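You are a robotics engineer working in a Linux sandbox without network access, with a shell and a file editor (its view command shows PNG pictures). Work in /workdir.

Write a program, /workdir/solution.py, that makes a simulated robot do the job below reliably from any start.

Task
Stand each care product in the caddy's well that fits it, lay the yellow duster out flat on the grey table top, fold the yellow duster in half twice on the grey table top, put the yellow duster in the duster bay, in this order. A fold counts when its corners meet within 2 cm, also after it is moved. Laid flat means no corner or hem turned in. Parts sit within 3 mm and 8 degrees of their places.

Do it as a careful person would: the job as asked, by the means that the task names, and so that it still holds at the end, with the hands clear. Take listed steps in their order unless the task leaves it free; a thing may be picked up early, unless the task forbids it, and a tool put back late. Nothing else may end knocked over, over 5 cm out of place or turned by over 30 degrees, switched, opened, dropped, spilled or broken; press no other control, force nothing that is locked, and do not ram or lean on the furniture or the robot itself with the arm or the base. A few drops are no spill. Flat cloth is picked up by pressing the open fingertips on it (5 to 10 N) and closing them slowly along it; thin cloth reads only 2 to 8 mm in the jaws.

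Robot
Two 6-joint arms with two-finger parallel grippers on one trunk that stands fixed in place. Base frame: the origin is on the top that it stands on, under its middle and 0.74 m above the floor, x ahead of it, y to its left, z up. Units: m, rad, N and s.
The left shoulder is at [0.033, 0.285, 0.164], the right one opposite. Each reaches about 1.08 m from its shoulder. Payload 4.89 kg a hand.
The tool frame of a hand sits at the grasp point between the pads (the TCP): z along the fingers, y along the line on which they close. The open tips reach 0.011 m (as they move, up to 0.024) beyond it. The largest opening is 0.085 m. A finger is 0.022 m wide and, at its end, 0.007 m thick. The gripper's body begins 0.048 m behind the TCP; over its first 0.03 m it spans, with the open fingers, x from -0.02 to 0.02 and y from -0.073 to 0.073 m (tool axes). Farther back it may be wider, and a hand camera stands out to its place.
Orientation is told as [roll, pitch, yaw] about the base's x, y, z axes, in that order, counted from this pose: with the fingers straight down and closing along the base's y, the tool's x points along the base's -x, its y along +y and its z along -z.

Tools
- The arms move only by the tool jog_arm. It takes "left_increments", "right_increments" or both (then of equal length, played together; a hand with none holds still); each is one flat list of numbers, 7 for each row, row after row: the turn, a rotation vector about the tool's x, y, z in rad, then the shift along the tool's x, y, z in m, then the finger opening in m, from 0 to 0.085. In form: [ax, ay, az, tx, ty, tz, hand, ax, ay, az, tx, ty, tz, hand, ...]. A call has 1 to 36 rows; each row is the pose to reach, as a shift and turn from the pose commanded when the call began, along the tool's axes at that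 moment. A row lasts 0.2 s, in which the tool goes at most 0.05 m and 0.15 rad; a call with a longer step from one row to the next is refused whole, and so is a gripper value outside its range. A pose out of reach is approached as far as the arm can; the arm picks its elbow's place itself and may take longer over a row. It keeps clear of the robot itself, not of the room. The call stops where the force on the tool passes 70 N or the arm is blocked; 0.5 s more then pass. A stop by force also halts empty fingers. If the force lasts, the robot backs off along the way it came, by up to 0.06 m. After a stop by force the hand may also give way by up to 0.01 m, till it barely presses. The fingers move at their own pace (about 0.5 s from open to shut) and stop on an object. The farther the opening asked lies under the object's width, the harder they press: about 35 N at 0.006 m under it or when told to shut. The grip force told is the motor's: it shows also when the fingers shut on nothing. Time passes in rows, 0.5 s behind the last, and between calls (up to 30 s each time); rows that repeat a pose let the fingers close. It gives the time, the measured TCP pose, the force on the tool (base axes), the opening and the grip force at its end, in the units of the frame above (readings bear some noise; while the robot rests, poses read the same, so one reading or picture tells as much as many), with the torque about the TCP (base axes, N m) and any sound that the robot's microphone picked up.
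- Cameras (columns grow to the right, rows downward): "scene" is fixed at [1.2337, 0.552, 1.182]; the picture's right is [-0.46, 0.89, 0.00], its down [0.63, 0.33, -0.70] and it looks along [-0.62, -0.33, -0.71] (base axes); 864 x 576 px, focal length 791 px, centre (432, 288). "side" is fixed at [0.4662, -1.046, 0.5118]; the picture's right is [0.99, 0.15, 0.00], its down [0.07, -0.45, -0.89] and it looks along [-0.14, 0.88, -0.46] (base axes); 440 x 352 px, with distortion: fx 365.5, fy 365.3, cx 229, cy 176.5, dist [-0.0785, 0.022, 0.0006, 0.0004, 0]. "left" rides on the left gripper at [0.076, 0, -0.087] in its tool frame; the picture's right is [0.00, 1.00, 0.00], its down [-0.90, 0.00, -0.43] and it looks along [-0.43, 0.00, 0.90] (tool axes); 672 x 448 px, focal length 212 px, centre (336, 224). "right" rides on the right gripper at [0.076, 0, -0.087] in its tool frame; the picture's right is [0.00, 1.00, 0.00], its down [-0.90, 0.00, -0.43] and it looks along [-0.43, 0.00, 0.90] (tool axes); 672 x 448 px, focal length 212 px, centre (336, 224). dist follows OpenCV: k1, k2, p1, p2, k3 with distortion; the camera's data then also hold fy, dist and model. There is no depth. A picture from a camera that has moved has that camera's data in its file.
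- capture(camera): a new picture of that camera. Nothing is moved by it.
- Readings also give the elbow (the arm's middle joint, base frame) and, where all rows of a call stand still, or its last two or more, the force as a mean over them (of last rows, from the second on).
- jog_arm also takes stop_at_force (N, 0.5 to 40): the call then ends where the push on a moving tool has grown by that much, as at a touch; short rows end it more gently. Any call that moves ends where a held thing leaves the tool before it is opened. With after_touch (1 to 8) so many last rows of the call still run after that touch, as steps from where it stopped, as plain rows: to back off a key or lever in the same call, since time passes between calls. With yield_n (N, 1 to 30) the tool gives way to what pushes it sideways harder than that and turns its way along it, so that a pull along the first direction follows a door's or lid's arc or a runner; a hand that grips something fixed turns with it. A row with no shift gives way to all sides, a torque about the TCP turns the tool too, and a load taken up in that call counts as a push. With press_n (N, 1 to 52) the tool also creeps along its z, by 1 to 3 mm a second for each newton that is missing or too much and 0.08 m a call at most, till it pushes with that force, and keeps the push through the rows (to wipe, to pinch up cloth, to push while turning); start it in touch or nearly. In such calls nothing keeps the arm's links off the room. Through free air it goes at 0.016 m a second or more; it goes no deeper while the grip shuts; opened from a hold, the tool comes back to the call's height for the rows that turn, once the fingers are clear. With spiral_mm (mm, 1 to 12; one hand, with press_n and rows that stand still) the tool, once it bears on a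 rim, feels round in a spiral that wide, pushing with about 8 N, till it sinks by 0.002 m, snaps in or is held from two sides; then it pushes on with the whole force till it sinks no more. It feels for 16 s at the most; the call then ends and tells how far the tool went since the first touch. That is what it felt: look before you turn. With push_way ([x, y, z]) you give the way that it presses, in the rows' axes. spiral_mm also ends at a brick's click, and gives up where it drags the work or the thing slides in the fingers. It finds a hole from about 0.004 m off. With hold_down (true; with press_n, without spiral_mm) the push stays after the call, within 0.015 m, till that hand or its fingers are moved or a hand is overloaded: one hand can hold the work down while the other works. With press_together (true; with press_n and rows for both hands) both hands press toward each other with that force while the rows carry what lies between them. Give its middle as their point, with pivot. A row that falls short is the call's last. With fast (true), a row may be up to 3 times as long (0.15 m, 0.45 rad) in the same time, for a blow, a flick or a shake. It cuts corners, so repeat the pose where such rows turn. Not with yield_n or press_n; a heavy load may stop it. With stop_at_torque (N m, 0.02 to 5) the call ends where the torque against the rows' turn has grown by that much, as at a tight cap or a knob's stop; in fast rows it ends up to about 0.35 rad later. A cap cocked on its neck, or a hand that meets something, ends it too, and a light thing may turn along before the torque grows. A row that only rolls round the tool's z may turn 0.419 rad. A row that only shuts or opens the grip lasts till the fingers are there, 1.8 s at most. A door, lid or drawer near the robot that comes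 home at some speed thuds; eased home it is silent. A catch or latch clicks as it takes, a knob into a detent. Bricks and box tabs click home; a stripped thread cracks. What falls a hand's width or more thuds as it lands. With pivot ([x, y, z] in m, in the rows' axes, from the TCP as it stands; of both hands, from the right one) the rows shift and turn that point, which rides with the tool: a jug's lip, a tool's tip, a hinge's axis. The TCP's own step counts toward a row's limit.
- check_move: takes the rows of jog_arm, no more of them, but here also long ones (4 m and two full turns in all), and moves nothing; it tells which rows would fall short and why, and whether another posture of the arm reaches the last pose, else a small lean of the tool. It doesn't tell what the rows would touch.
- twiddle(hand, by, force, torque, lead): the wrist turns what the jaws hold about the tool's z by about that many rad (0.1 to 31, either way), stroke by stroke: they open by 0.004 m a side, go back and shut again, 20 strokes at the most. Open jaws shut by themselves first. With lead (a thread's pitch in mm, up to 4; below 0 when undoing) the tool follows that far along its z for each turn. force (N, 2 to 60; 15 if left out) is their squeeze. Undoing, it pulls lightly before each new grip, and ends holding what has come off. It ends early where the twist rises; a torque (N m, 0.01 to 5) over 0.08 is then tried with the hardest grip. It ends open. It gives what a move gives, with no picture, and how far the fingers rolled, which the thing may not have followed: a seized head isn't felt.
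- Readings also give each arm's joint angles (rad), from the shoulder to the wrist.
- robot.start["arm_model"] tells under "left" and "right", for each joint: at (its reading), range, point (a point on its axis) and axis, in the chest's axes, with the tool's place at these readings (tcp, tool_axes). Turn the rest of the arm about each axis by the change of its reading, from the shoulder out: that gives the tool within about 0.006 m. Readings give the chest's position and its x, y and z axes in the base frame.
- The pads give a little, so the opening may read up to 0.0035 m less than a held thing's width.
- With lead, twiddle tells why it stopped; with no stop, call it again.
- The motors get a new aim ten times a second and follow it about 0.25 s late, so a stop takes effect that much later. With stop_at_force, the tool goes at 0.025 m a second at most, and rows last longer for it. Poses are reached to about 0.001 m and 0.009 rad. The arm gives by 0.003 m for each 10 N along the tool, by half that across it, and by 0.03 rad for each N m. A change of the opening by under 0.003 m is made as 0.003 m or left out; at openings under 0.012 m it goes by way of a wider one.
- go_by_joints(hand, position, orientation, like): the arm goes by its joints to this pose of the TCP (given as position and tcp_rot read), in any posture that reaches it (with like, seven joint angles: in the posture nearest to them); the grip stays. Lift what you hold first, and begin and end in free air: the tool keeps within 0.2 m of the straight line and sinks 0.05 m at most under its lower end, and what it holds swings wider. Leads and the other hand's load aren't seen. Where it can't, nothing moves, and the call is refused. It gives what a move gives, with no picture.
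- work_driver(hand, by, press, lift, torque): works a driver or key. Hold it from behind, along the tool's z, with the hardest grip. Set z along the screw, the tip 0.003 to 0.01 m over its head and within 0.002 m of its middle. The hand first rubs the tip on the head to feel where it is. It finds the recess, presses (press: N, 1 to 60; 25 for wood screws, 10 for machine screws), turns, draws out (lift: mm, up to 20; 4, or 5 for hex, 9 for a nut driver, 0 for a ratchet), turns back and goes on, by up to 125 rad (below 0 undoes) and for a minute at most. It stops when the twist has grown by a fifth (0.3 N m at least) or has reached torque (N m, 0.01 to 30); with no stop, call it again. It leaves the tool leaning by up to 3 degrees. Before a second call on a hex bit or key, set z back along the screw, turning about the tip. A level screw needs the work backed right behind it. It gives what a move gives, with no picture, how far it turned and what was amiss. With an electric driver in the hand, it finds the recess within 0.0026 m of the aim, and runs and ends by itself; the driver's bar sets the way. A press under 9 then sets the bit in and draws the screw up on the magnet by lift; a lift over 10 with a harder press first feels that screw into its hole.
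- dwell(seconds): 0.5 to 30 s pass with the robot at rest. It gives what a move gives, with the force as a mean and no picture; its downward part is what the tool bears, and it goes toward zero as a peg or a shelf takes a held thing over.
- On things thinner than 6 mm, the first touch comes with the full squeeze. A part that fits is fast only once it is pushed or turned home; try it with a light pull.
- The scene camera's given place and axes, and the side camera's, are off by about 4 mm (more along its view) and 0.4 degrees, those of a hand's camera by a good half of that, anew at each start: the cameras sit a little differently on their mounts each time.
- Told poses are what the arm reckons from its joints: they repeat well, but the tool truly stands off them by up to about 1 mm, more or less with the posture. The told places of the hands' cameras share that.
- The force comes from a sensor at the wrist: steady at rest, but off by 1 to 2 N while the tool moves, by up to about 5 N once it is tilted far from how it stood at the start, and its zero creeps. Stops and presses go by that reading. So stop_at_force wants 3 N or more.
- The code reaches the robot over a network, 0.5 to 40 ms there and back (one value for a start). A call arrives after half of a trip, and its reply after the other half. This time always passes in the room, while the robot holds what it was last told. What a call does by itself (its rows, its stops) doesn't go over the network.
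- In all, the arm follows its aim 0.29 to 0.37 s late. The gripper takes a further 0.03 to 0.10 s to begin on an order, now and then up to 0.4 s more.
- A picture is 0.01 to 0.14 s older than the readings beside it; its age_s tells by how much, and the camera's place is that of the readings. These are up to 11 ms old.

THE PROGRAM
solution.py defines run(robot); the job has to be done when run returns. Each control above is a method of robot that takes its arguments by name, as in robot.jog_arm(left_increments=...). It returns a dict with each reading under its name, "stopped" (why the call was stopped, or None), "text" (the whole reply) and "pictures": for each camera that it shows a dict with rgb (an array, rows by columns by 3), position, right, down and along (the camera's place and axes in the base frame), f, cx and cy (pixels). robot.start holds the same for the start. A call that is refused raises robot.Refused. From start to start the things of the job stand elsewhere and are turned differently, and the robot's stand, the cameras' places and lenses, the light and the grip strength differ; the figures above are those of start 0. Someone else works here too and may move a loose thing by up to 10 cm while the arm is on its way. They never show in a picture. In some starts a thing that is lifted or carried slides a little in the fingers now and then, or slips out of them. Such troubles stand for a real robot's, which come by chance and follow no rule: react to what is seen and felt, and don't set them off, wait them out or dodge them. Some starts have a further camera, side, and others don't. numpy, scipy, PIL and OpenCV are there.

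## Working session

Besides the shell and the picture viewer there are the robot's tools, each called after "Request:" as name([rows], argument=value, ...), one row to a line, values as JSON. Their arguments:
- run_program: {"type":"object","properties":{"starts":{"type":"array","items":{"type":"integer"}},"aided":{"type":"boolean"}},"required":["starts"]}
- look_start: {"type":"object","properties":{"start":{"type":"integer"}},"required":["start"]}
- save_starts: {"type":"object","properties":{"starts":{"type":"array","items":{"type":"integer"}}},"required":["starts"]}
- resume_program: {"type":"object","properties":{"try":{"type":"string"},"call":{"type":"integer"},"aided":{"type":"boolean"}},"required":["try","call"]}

Start 0 reads:
time: 0.0
left_position: [0.5277, 0.1893, 0.3281]
left_tcp_rot: [0.0, 0.002, 0.0]
left_wrist_force: [0.0, 0.0, 0.0]
left_wrist_torque: [0.0, 0.0, 0.0]
left_width: 0.0853
left_gripper_force: 0.1
left_joint angles: [0.199, 0.03, 0.0, 1.587, 1.616, 1.571, 0.199]
left_elbow: [0.0711, 0.4111, 0.589]
right_position: [0.5222, -0.2049, 0.2741]
right_tcp_rot: [0.0, 0.0, 0.0]
right_wrist_force: [0.0, 0.0, 0.0]
right_wrist_torque: [0.0, 0.0, 0.0]
right_width: 0.0853
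right_gripper_force: 0.1
right_joint angles: [0.169, 0.016, 0.0, 1.744, 1.759, 1.571, 0.169]
right_elbow: [0.065, -0.4121, 0.5889]
chest position: [0.0001, -0.0001, 0.164]
chest axes: [[1.0, -0.0002, 0.0], [0.0002, 1.0, 0.0], [0.0, 0.0, 1.0]]
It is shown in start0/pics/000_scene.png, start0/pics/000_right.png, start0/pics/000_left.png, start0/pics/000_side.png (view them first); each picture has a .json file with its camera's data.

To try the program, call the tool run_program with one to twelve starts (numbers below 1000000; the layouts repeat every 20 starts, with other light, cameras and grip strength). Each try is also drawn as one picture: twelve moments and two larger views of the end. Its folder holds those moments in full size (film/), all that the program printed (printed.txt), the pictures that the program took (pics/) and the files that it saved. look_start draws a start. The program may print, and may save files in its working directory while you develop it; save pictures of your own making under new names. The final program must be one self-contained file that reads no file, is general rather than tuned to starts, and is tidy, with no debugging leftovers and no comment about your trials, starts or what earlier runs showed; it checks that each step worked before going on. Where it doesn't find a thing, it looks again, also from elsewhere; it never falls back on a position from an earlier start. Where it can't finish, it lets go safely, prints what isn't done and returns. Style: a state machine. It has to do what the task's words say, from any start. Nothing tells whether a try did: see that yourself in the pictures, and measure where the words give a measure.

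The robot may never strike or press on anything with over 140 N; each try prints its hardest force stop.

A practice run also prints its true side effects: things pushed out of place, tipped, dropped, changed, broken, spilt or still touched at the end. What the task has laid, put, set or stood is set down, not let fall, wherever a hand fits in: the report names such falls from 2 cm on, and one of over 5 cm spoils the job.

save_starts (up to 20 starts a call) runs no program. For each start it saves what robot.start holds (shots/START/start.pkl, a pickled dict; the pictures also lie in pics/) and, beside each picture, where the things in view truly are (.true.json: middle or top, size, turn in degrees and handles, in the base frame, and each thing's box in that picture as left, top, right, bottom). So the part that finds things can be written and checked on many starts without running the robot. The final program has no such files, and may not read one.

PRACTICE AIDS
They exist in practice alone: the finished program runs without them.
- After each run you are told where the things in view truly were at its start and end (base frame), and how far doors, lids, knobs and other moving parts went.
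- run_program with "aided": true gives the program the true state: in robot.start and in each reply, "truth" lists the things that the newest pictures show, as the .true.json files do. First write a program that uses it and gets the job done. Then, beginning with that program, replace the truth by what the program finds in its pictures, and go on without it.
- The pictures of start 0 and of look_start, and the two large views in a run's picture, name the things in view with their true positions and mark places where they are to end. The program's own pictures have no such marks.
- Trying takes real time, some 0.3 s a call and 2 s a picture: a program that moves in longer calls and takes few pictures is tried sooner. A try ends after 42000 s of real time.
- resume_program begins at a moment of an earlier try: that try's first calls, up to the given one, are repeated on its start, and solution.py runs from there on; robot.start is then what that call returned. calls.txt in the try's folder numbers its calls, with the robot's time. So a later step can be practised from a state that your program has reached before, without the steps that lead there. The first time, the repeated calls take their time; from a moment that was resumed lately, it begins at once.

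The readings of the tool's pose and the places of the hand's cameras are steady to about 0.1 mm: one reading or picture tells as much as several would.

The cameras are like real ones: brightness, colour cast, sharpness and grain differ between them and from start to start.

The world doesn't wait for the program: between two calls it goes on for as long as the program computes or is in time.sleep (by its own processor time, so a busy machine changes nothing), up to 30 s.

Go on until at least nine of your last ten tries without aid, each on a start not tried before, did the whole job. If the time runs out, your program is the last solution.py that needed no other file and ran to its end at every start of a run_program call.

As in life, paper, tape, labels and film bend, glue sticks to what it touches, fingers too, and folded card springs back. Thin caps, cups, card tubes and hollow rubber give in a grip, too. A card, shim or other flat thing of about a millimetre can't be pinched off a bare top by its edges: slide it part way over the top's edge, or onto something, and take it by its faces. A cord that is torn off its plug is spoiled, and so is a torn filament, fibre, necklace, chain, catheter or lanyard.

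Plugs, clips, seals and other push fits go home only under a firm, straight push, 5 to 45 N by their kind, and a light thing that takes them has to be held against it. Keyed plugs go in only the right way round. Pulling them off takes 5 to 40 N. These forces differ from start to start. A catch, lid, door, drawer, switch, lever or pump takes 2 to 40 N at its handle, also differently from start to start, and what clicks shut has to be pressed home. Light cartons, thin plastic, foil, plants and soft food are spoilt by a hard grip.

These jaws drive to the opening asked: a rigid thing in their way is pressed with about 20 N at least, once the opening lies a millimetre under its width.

```bash
cd /workdir; ls -laR . | head -50; cat start0/pics/*.json; nproc; free -g; python3 -c "import cv2, scipy, numpy; print(cv2.__version__, scipy.__version__, numpy.__version__)"; python3 --version; pip list 2>/dev/null
```

```text
.:
total 16
drwxr-xr-x  4 agent agent 4096 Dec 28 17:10 .
drwxr-xr-x 22 root  root  4096 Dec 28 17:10 ..
drwxr-xr-x  2 agent agent 4096 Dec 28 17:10 pics
drwxr-xr-x  3 agent agent 4096 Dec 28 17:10 start0

./pics:
total 8
drwxr-xr-x 2 agent agent 4096 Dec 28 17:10 .
drwxr-xr-x 4 agent agent 4096 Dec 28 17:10 ..

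./start0:
total 12
drwxr-xr-x 3 agent agent 4096 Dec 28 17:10 .
drwxr-xr-x 4 agent agent 4096 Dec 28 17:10 ..
drwxr-xr-x 2 agent agent 4096 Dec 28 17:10 pics

./start0/pics:
total 1740
drwxr-xr-x 2 agent agent   4096 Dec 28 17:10 .
drwxr-xr-x 3 agent agent   4096 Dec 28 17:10 ..
-rw-r--r-- 1 agent agent    194 Jan  1  1970 000_left.json
-rw-r--r-- 1 agent agent 466283 Jan  1  1970 000_left.png
-rw-r--r-- 1 agent agent    195 Jan  1  1970 000_right.json
-rw-r--r-- 1 agent agent 364182 Jan  1  1970 000_right.png
-rw-r--r-- 1 agent agent    192 Jan  1  1970 000_scene.json
-rw-r--r-- 1 agent agent 681735 Jan  1  1970 000_scene.png
-rw-r--r-- 1 agent agent    273 Jan  1  1970 000_side.json
-rw-r--r-- 1 agent agent 241449 Jan  1  1970 000_side.png
{"position": [0.452, 0.1881, 0.4146], "right": [0.0001, 1.0, 0.0004], "down": [0.9044, -0.0003, 0.4266], "along": [0.4266, 0.0003, -0.9044], "f": 211.5, "cx": 336.0, "cy": 224.0, "age_s": 0.139}{"position": [0.4477, -0.2054, 0.361], "right": [0.0005, 1.0, 0.0008], "down": [0.9033, -0.0009, 0.4289], "along": [0.4289, 0.0006, -0.9033], "f": 211.5, "cx": 336.0, "cy": 224.0, "age_s": 0.124}{"position": [1.2337, 0.552, 1.182], "right": [-0.4616, 0.8871, 0.0], "down": [0.63, 0.3278, -0.704], "along": [-0.6245, -0.325, -0.7102], "f": 791.3, "cx": 432.0, "cy": 288.0, "age_s": 0.128}{"position": [0.4662, -1.046, 0.5118], "right": [0.9882, 0.1531, 0.0], "down": [0.0699, -0.451, -0.8898], "along": [-0.1363, 0.8793, -0.4564], "f": 365.5, "cx": 229.0, "cy": 176.5, "fy": 365.3, "dist": [-0.0785, 0.022, 0.0006, 0.0004, 0], "model": "radial", "age_s": 0.137}2
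               total        used        free      shared  buff/cache   available
Mem:               3           0           3           0           0           3
Swap:              0           0           0
4.12.0 1.16.1 2.3.5
Python 3.13.15
```

View /workdir/start0/pics/000_scene.png

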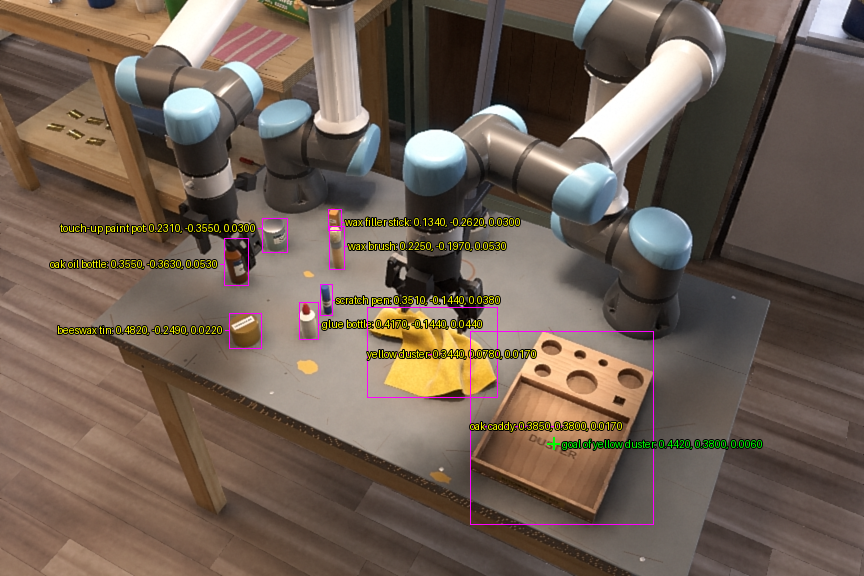

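View /workdir/start0/pics/000_right.png

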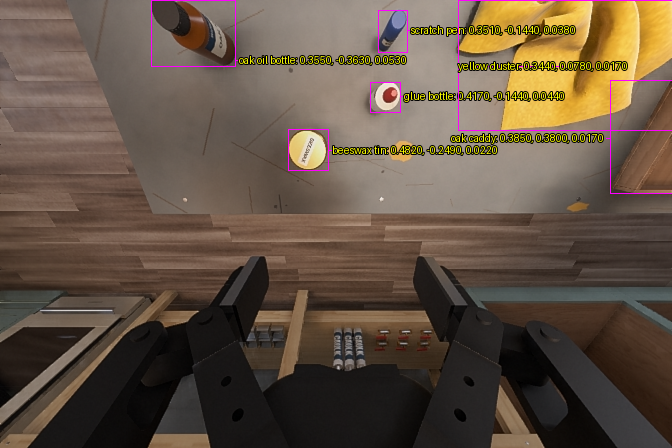

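View /workdir/start0/pics/000_left.png

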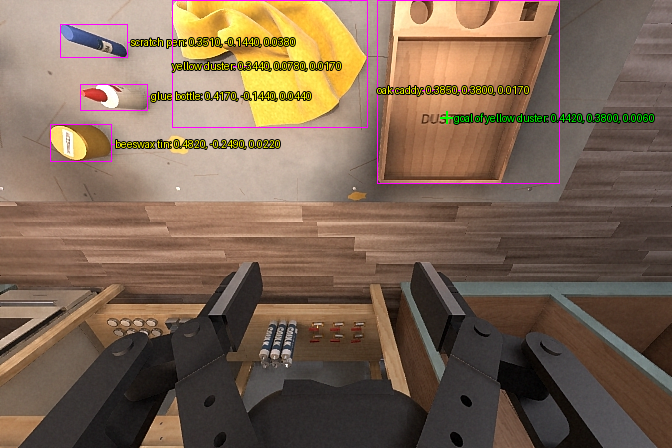

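View /workdir/start0/pics/000_side.png

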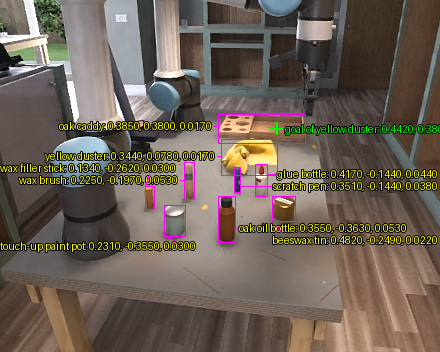

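Request:
save_starts(starts=[0,1,2,3,4,5,6,7,8,9,10,11,12,13,14,15,16,17,18,19])

```text
shots/0: start.pkl, pics/000_scene.true.json, pics/000_right.true.json, pics/000_left.true.json, pics/000_side.true.json
shots/1: start.pkl, pics/000_scene.true.json, pics/000_right.true.json, pics/000_left.true.json, pics/000_side.true.json
shots/2: start.pkl, pics/000_scene.true.json, pics/000_right.true.json, pics/000_left.true.json, pics/000_side.true.json
shots/3: start.pkl, pics/000_scene.true.json, pics/000_right.true.json, pics/000_left.true.json, pics/000_side.true.json
shots/4: start.pkl, pics/000_scene.true.json, pics/000_right.true.json, pics/000_left.true.json, pics/000_side.true.json
shots/5: start.pkl, pics/000_scene.true.json, pics/000_right.true.json, pics/000_left.true.json, pics/000_side.true.json
shots/6: start.pkl, pics/000_scene.true.json, pics/000_right.true.json, pics/000_left.true.json, pics/000_side.true.json
shots/7: start.pkl, pics/000_scene.true.json, pics/000_right.true.json, pics/000_left.true.json, pics/000_side.true.json
shots/8: start.pkl, pics/000_scene.true.json, pics/000_right.true.json, pics/000_left.true.json, pics/000_side.true.json
shots/9: start.pkl, pics/000_scene.true.json, pics/000_right.true.json, pics/000_left.true.json, pics/000_side.true.json
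shots/10: start.pkl, pics/000_scene.true.json, pics/000_right.true.json, pics/000_left.true.json, pics/000_side.true.json
shots/11: start.pkl, pics/000_scene.true.json, pics/000_right.true.json, pics/000_left.true.json, pics/000_side.true.json
shots/12: start.pkl, pics/000_scene.true.json, pics/000_right.true.json, pics/000_left.true.json, pics/000_side.true.json
shots/13: start.pkl, pics/000_scene.true.json, pics/000_right.true.json, pics/000_left.true.json, pics/000_side.true.json
shots/14: start.pkl, pics/000_scene.true.json, pics/000_right.true.json, pics/000_left.true.json, pics/000_side.true.json
shots/15: start.pkl, pics/000_scene.true.json, pics/000_right.true.json, pics/000_left.true.json, pics/000_side.true.json
shots/16: start.pkl, pics/000_scene.true.json, pics/000_right.true.json, pics/000_left.true.json, pics/000_side.true.json
shots/17: start.pkl, pics/000_scene.true.json, pics/000_right.true.json, pics/000_left.true.json, pics/000_side.true.json
shots/18: start.pkl, pics/000_scene.true.json, pics/000_right.true.json, pics/000_left.true.json, pics/000_side.true.json
shots/19: start.pkl, pics/000_scene.true.json, pics/000_right.true.json, pics/000_left.true.json, pics/000_side.true.json
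```

```bash
cd /workdir; ls shots/0/pics shots/1/pics; cat shots/0/pics/000_scene.true.json; python3 -c "
import pickle
s=pickle.load(open('shots/0/start.pkl','rb'))
for k,v in s.items():
    if k=='pictures':
        for c,p in v.items(): print(c,{a:(b if a!='rgb' else b.shape) for a,b in p.items()})
    else: print(k,':',v)
"
```

```text
shots/0/pics:
000_left.json
000_left.png
000_left.true.json
000_right.json
000_right.png
000_right.true.json
000_scene.json
000_scene.png
000_scene.true.json
000_side.json
000_side.png
000_side.true.json

shots/1/pics:
000_left.json
000_left.png
000_left.true.json
000_right.json
000_right.png
000_right.true.json
000_scene.json
000_scene.png
000_scene.true.json
000_side.json
000_side.png
000_side.true.json
{"time_s": 0.0, "things": [{"name": "oak oil bottle", "centre": [0.355, -0.363, 0.053], "size": [0.038, 0.038, 0.105], "yaw": -158.0, "tilt": 0, "foot_top_z": [0.0, 0.105], "box": [224, 238, 248, 285]}, {"name": "touch-up paint pot", "centre": [0.231, -0.355, 0.03], "size": [0.047, 0.047, 0.059], "yaw": -159.0, "tilt": 0, "foot_top_z": [0.0, 0.059], "box": [262, 218, 287, 252]}, {"name": "wax brush", "centre": [0.225, -0.197, 0.053], "size": [0.025, 0.025, 0.106], "yaw": 57.0, "tilt": 0, "foot_top_z": [0.0, 0.106], "box": [329, 226, 344, 269]}, {"name": "scratch pen", "centre": [0.351, -0.144, 0.038], "size": [0.017, 0.017, 0.075], "yaw": 113.0, "tilt": 0, "foot_top_z": [0.0, 0.075], "box": [320, 284, 332, 315]}, {"name": "beeswax tin", "centre": [0.482, -0.249, 0.022], "size": [0.056, 0.056, 0.043], "yaw": -26.0, "tilt": 0, "foot_top_z": [0.0, 0.043], "box": [229, 313, 261, 348]}, {"name": "glue bottle", "centre": [0.417, -0.144, 0.044], "size": [0.03, 0.03, 0.088], "yaw": -76.0, "tilt": 0, "foot_top_z": [0.0, 0.088], "box": [299,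 302, 318, 339]}, {"name": "wax filler stick", "centre": [0.134, -0.262, 0.03], "size": [0.018, 0.018, 0.06], "yaw": 102.0, "tilt": 0, "foot_top_z": [0.0, 0.06], "box": [328, 209, 341, 230]}, {"name": "yellow duster", "centre": [0.344, 0.078, 0.017], "corners": [[0.458, 0.049, 0.001], [0.361, 0.235, 0.015], [0.275, 0.039, 0.01], [0.359, -0.046, 0.008]], "top_z": 0.057, "own_corners": [[0.361, -0.015, 0.001], [0.313, 0.087, 0.001], [0.383, 0.188, 0.001], [0.458, 0.049, 0.001]], "lies_open": 0.32, "box": [367, 307, 497, 397]}, {"name": "grey table top", "top": [0.25, 0.05, 0.0], "size": [1.18, 0.68], "yaw": 90.0}, {"name": "duster bay", "top": [0.442, 0.38, 0.006], "size": [0.208, 0.204], "yaw": 90.0}, {"name": "oak caddy", "centre": [0.385, 0.38, 0.017], "size": [0.22, 0.33, 0.034], "yaw": 90.0, "tilt": 0, "foot_top_z": [0.0, 0.034], "box": [470, 331, 653, 524]}]}stopped : None
text : time: 0.0
left_position: [0.5277, 0.1893, 0.3281]
left_tcp_rot: [0.0, 0.002, 0.0]
left_wrist_force: [0.0, 0.0, 0.0]
left_wrist_torque: [0.0, 0.0, 0.0]
left_width: 0.0853
left_gripper_force: 0.1
left_joint angles: [0.199, 0.03, 0.0, 1.587, 1.616, 1.571, 0.199]
left_elbow: [0.0711, 0.4111, 0.589]
right_position: [0.5222, -0.2049, 0.2741]
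right_tcp_rot: [0.0, 0.0, 0.0]
right_wrist_force: [0.0, 0.0, 0.0]
right_wrist_torque: [0.0, 0.0, 0.0]
right_width: 0.0853
right_gripper_force: 0.1
right_joint angles: [0.169, 0.016, 0.0, 1.744, 1.759, 1.571, 0.169]
right_elbow: [0.065, -0.4121, 0.5889]
chest position: [0.0001, -0.0001, 0.164]
chest axes: [[1.0, -0.0002, 0.0], [0.0002, 1.0, 0.0], [0.0, 0.0, 1.0]]
time : 0.0
left_position : [0.5277, 0.1893, 0.3281]
left_tcp_rot : [0.0, 0.002, 0.0]
left_wrist_force : [0.0, 0.0, 0.0]
left_wrist_torque : [0.0, 0.0, 0.0]
left_width : 0.0853
left_gripper_force : 0.1
left_joint angles : [0.199, 0.03, 0.0, 1.587, 1.616, 1.571, 0.199]
left_elbow : [0.0711, 0.4111, 0.589]
right_position : [0.5222, -0.2049, 0.2741]
right_tcp_rot : [0.0, 0.0, 0.0]
right_wrist_force : [0.0, 0.0, 0.0]
right_wrist_torque : [0.0, 0.0, 0.0]
right_width : 0.0853
right_gripper_force : 0.1
right_joint angles : [0.169, 0.016, 0.0, 1.744, 1.759, 1.571, 0.169]
right_elbow : [0.065, -0.4121, 0.5889]
chest position : [0.0001, -0.0001, 0.164]
chest axes : [[1.0, -0.0002, 0.0], [0.0002, 1.0, 0.0], [0.0, 0.0, 1.0]]
scene {'position': array([1.2337, 0.552 , 1.182 ]), 'right': array([-0.4616,  0.8871,  0.    ]), 'down': array([ 0.63  ,  0.3278, -0.704 ]), 'along': array([-0.6245, -0.325 , -0.7102]), 'f': 791.3, 'cx': 432.0, 'cy': 288.0, 'age_s': 0.128, 'rgb': (576, 864, 3)}
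right {'position': array([ 0.4477, -0.2054,  0.361 ]), 'right': array([5.e-04, 1.e+00, 8.e-04]), 'down': array([ 9.033e-01, -9.000e-04,  4.289e-01]), 'along': array([ 4.289e-01,  6.000e-04, -9.033e-01]), 'f': 211.5, 'cx': 336.0, 'cy': 224.0, 'age_s': 0.124, 'rgb': (448, 672, 3)}
left {'position': array([0.452 , 0.1881, 0.4146]), 'right': array([1.e-04, 1.e+00, 4.e-04]), 'down': array([ 9.044e-01, -3.000e-04,  4.266e-01]), 'along': array([ 4.266e-01,  3.000e-04, -9.044e-01]), 'f': 211.5, 'cx': 336.0, 'cy': 224.0, 'age_s': 0.139, 'rgb': (448, 672, 3)}
side {'position': array([ 0.4662, -1.046 ,  0.5118]), 'right': array([0.9882, 0.1531, 0.    ]), 'down': array([ 0.0699, -0.451 , -0.8898]), 'along': array([-0.1363,  0.8793, -0.4564]), 'f': 365.5, 'cx': 229.0, 'cy': 176.5, 'fy': 365.3, 'dist': array([-0.0785,  0.022 ,  0.0006,  0.0004,  0.    ]), 'model': 'radial', 'age_s': 0.137, 'rgb': (352, 440, 3)}
arm_model : {'left': {'at': [0.19827, 0.03054, 0.0, 1.5872, 1.61565, 1.5708, 0.19844], 'range': [[-2.96706, 2.96706], [-1.65806, 1.95477], [0.0, 0.0], [0.03491, 2.86234], [-1.15192, 4.76475], [-2.96706, 2.96706], [-3.05433, 3.05433]], 'point': [[0.06, 0.42, 0.0], [0.0328, 0.2847, 0.0], [0.0328, 0.2847, 0.0], [0.0713, 0.4106, 0.4248], [0.4552, 0.3335, 0.4065], [0.4302, 0.209, 0.4065], [0.5281, 0.1893, 0.3063]], 'axis': [[0.0, 0.0, -1.0], [0.1969, 0.9804, 0.0], [0.0, 0.0, 0.0], [0.1969, 0.9804, 0.0], [-0.1969, -0.9804, 0.0], [0.9804, -0.1969, -0.002], [0.002, -0.0004, 1.0]], 'slides': [False, False, False, False, False, False, False], 'tcp': [0.5278, 0.1894, 0.1642], 'tool_axes': [[-1.0, -0.0003, 0.002], [-0.0003, 1.0, 0.0004], [-0.002, 0.0004, -1.0]]}, 'right': {'at': [0.1693, 0.01518, 0.0, 1.74323, 1.75894, 1.57027, 0.16965], 'range': [[-2.96706, 2.96706], [-1.65806, 1.95477],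 [0.0, 0.0], [0.03491, 2.86234], [-1.15192, 4.76475], [-2.96706, 2.96706], [-3.05433, 3.05433]], 'point': [[0.06, -0.42, 0.0], [0.0368, -0.284, 0.0], [0.0368, -0.284, 0.0], [0.0652, -0.412, 0.425], [0.4448, -0.3471, 0.3519], [0.4234, -0.222, 0.3519], [0.522, -0.2051, 0.252]], 'axis': [[0.0, 0.0, 1.0], [-0.1684, 0.9857, 0.0], [0.0, 0.0, 0.0], [-0.1684, 0.9857, 0.0], [0.1684, -0.9857, 0.0], [-0.9857, -0.1684, -0.0007], [0.0006, 0.0006, -1.0]], 'slides': [False, False, False, False, False, False, False], 'tcp': [0.5221, -0.205, 0.1099], 'tool_axes': [[-1.0, 0.0003, -0.0006], [0.0003, 1.0, 0.0006], [0.0006, 0.0006, -1.0]]}}
```

```bash
cd /workdir; mkdir -p v; python3 -c "
import pickle,cv2,numpy as np
for g in range(5):
    ims=[]
    for i in range(4*g,4*g+4):
        s=pickle.load(open(f'shots/{i}/start.pkl','rb'))
        im=s['pictures']['scene']['rgb'][:,:,::-1].copy()
        print(i,list(s['pictures']),im.shape,s['pictures']['scene']['position'],s['pictures']['scene']['f'],s['pictures']['left']['f'])
        cv2.putText(im,str(i),(10,30),0,1,(0,0,255),2)
        ims.append(im)
    cv2.imwrite(f'v/scenes{g}.png',np.vstack([np.hstack(ims[:2]),np.hstack(ims[2:])]))
"
```

```text
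0 ['scene', 'right', 'left', 'side'] (576, 864, 3) [1.2337 0.552  1.182 ] 791.3 211.5
1 ['scene', 'right', 'left', 'side'] (576, 864, 3) [1.2641 0.4008 1.1532] 779.6 211.5
2 ['scene', 'right', 'left', 'side'] (576, 864, 3) [1.1223 0.8342 1.061 ] 791.3 211.5
3 ['scene', 'right', 'left', 'side'] (576, 864, 3) [0.1903 1.0135 0.7913] 658.4 211.5
4 ['scene', 'right', 'left', 'side'] (576, 864, 3) [ 1.5394 -0.5014  1.4457] 791.3 211.5
5 ['scene', 'right', 'left', 'side'] (576, 864, 3) [-0.0924 -1.0286  0.8097] 722.1 211.5
6 ['scene', 'right', 'left', 'side'] (576, 864, 3) [ 1.2964 -0.0433  1.23  ] 783.2 211.5
7 ['scene', 'right', 'left', 'side'] (576, 864, 3) [ 0.9144 -0.0968  1.105 ] 787.6 211.5
8 ['scene', 'right', 'left', 'side'] (576, 864, 3) [0.8334 0.3415 1.1075] 658.3 211.5
9 ['scene', 'right', 'left', 'side'] (576, 864, 3) [1.2476 0.0897 0.7477] 663.6 211.5
10 ['scene', 'right', 'left', 'side'] (576, 864, 3) [1.0649 0.535  0.8617] 641.2 211.5
11 ['scene', 'right', 'left', 'side'] (576, 864, 3) [0.0374 1.2812 0.9305] 768.6 211.5
12 ['scene', 'right', 'left', 'side'] (576, 864, 3) [0.1102 1.0338 0.8586] 631.7 211.5
13 ['scene', 'right', 'left', 'side'] (576, 864, 3) [ 1.4931 -0.3403  0.9248] 791.3 211.5
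14 ['scene', 'right', 'left', 'side'] (576, 864, 3) [1.202  0.4741 0.7382] 643.2 211.5
15 ['scene', 'right', 'left', 'side'] (576, 864, 3) [1.2222 0.3896 1.2419] 791.3 211.5
16 ['scene', 'right', 'left', 'side'] (576, 864, 3) [1.172  0.4387 0.77  ] 637.0 211.5
17 ['scene', 'right', 'left', 'side'] (576, 864, 3) [ 0.2397 -1.0357  0.727 ] 632.6 211.5
18 ['scene', 'right', 'left', 'side'] (576, 864, 3) [1.2173 0.3015 0.7563] 647.7 211.5
19 ['scene', 'right', 'left', 'side'] (576, 864, 3) [0.4828 0.9893 0.738 ] 791.3 211.5
```

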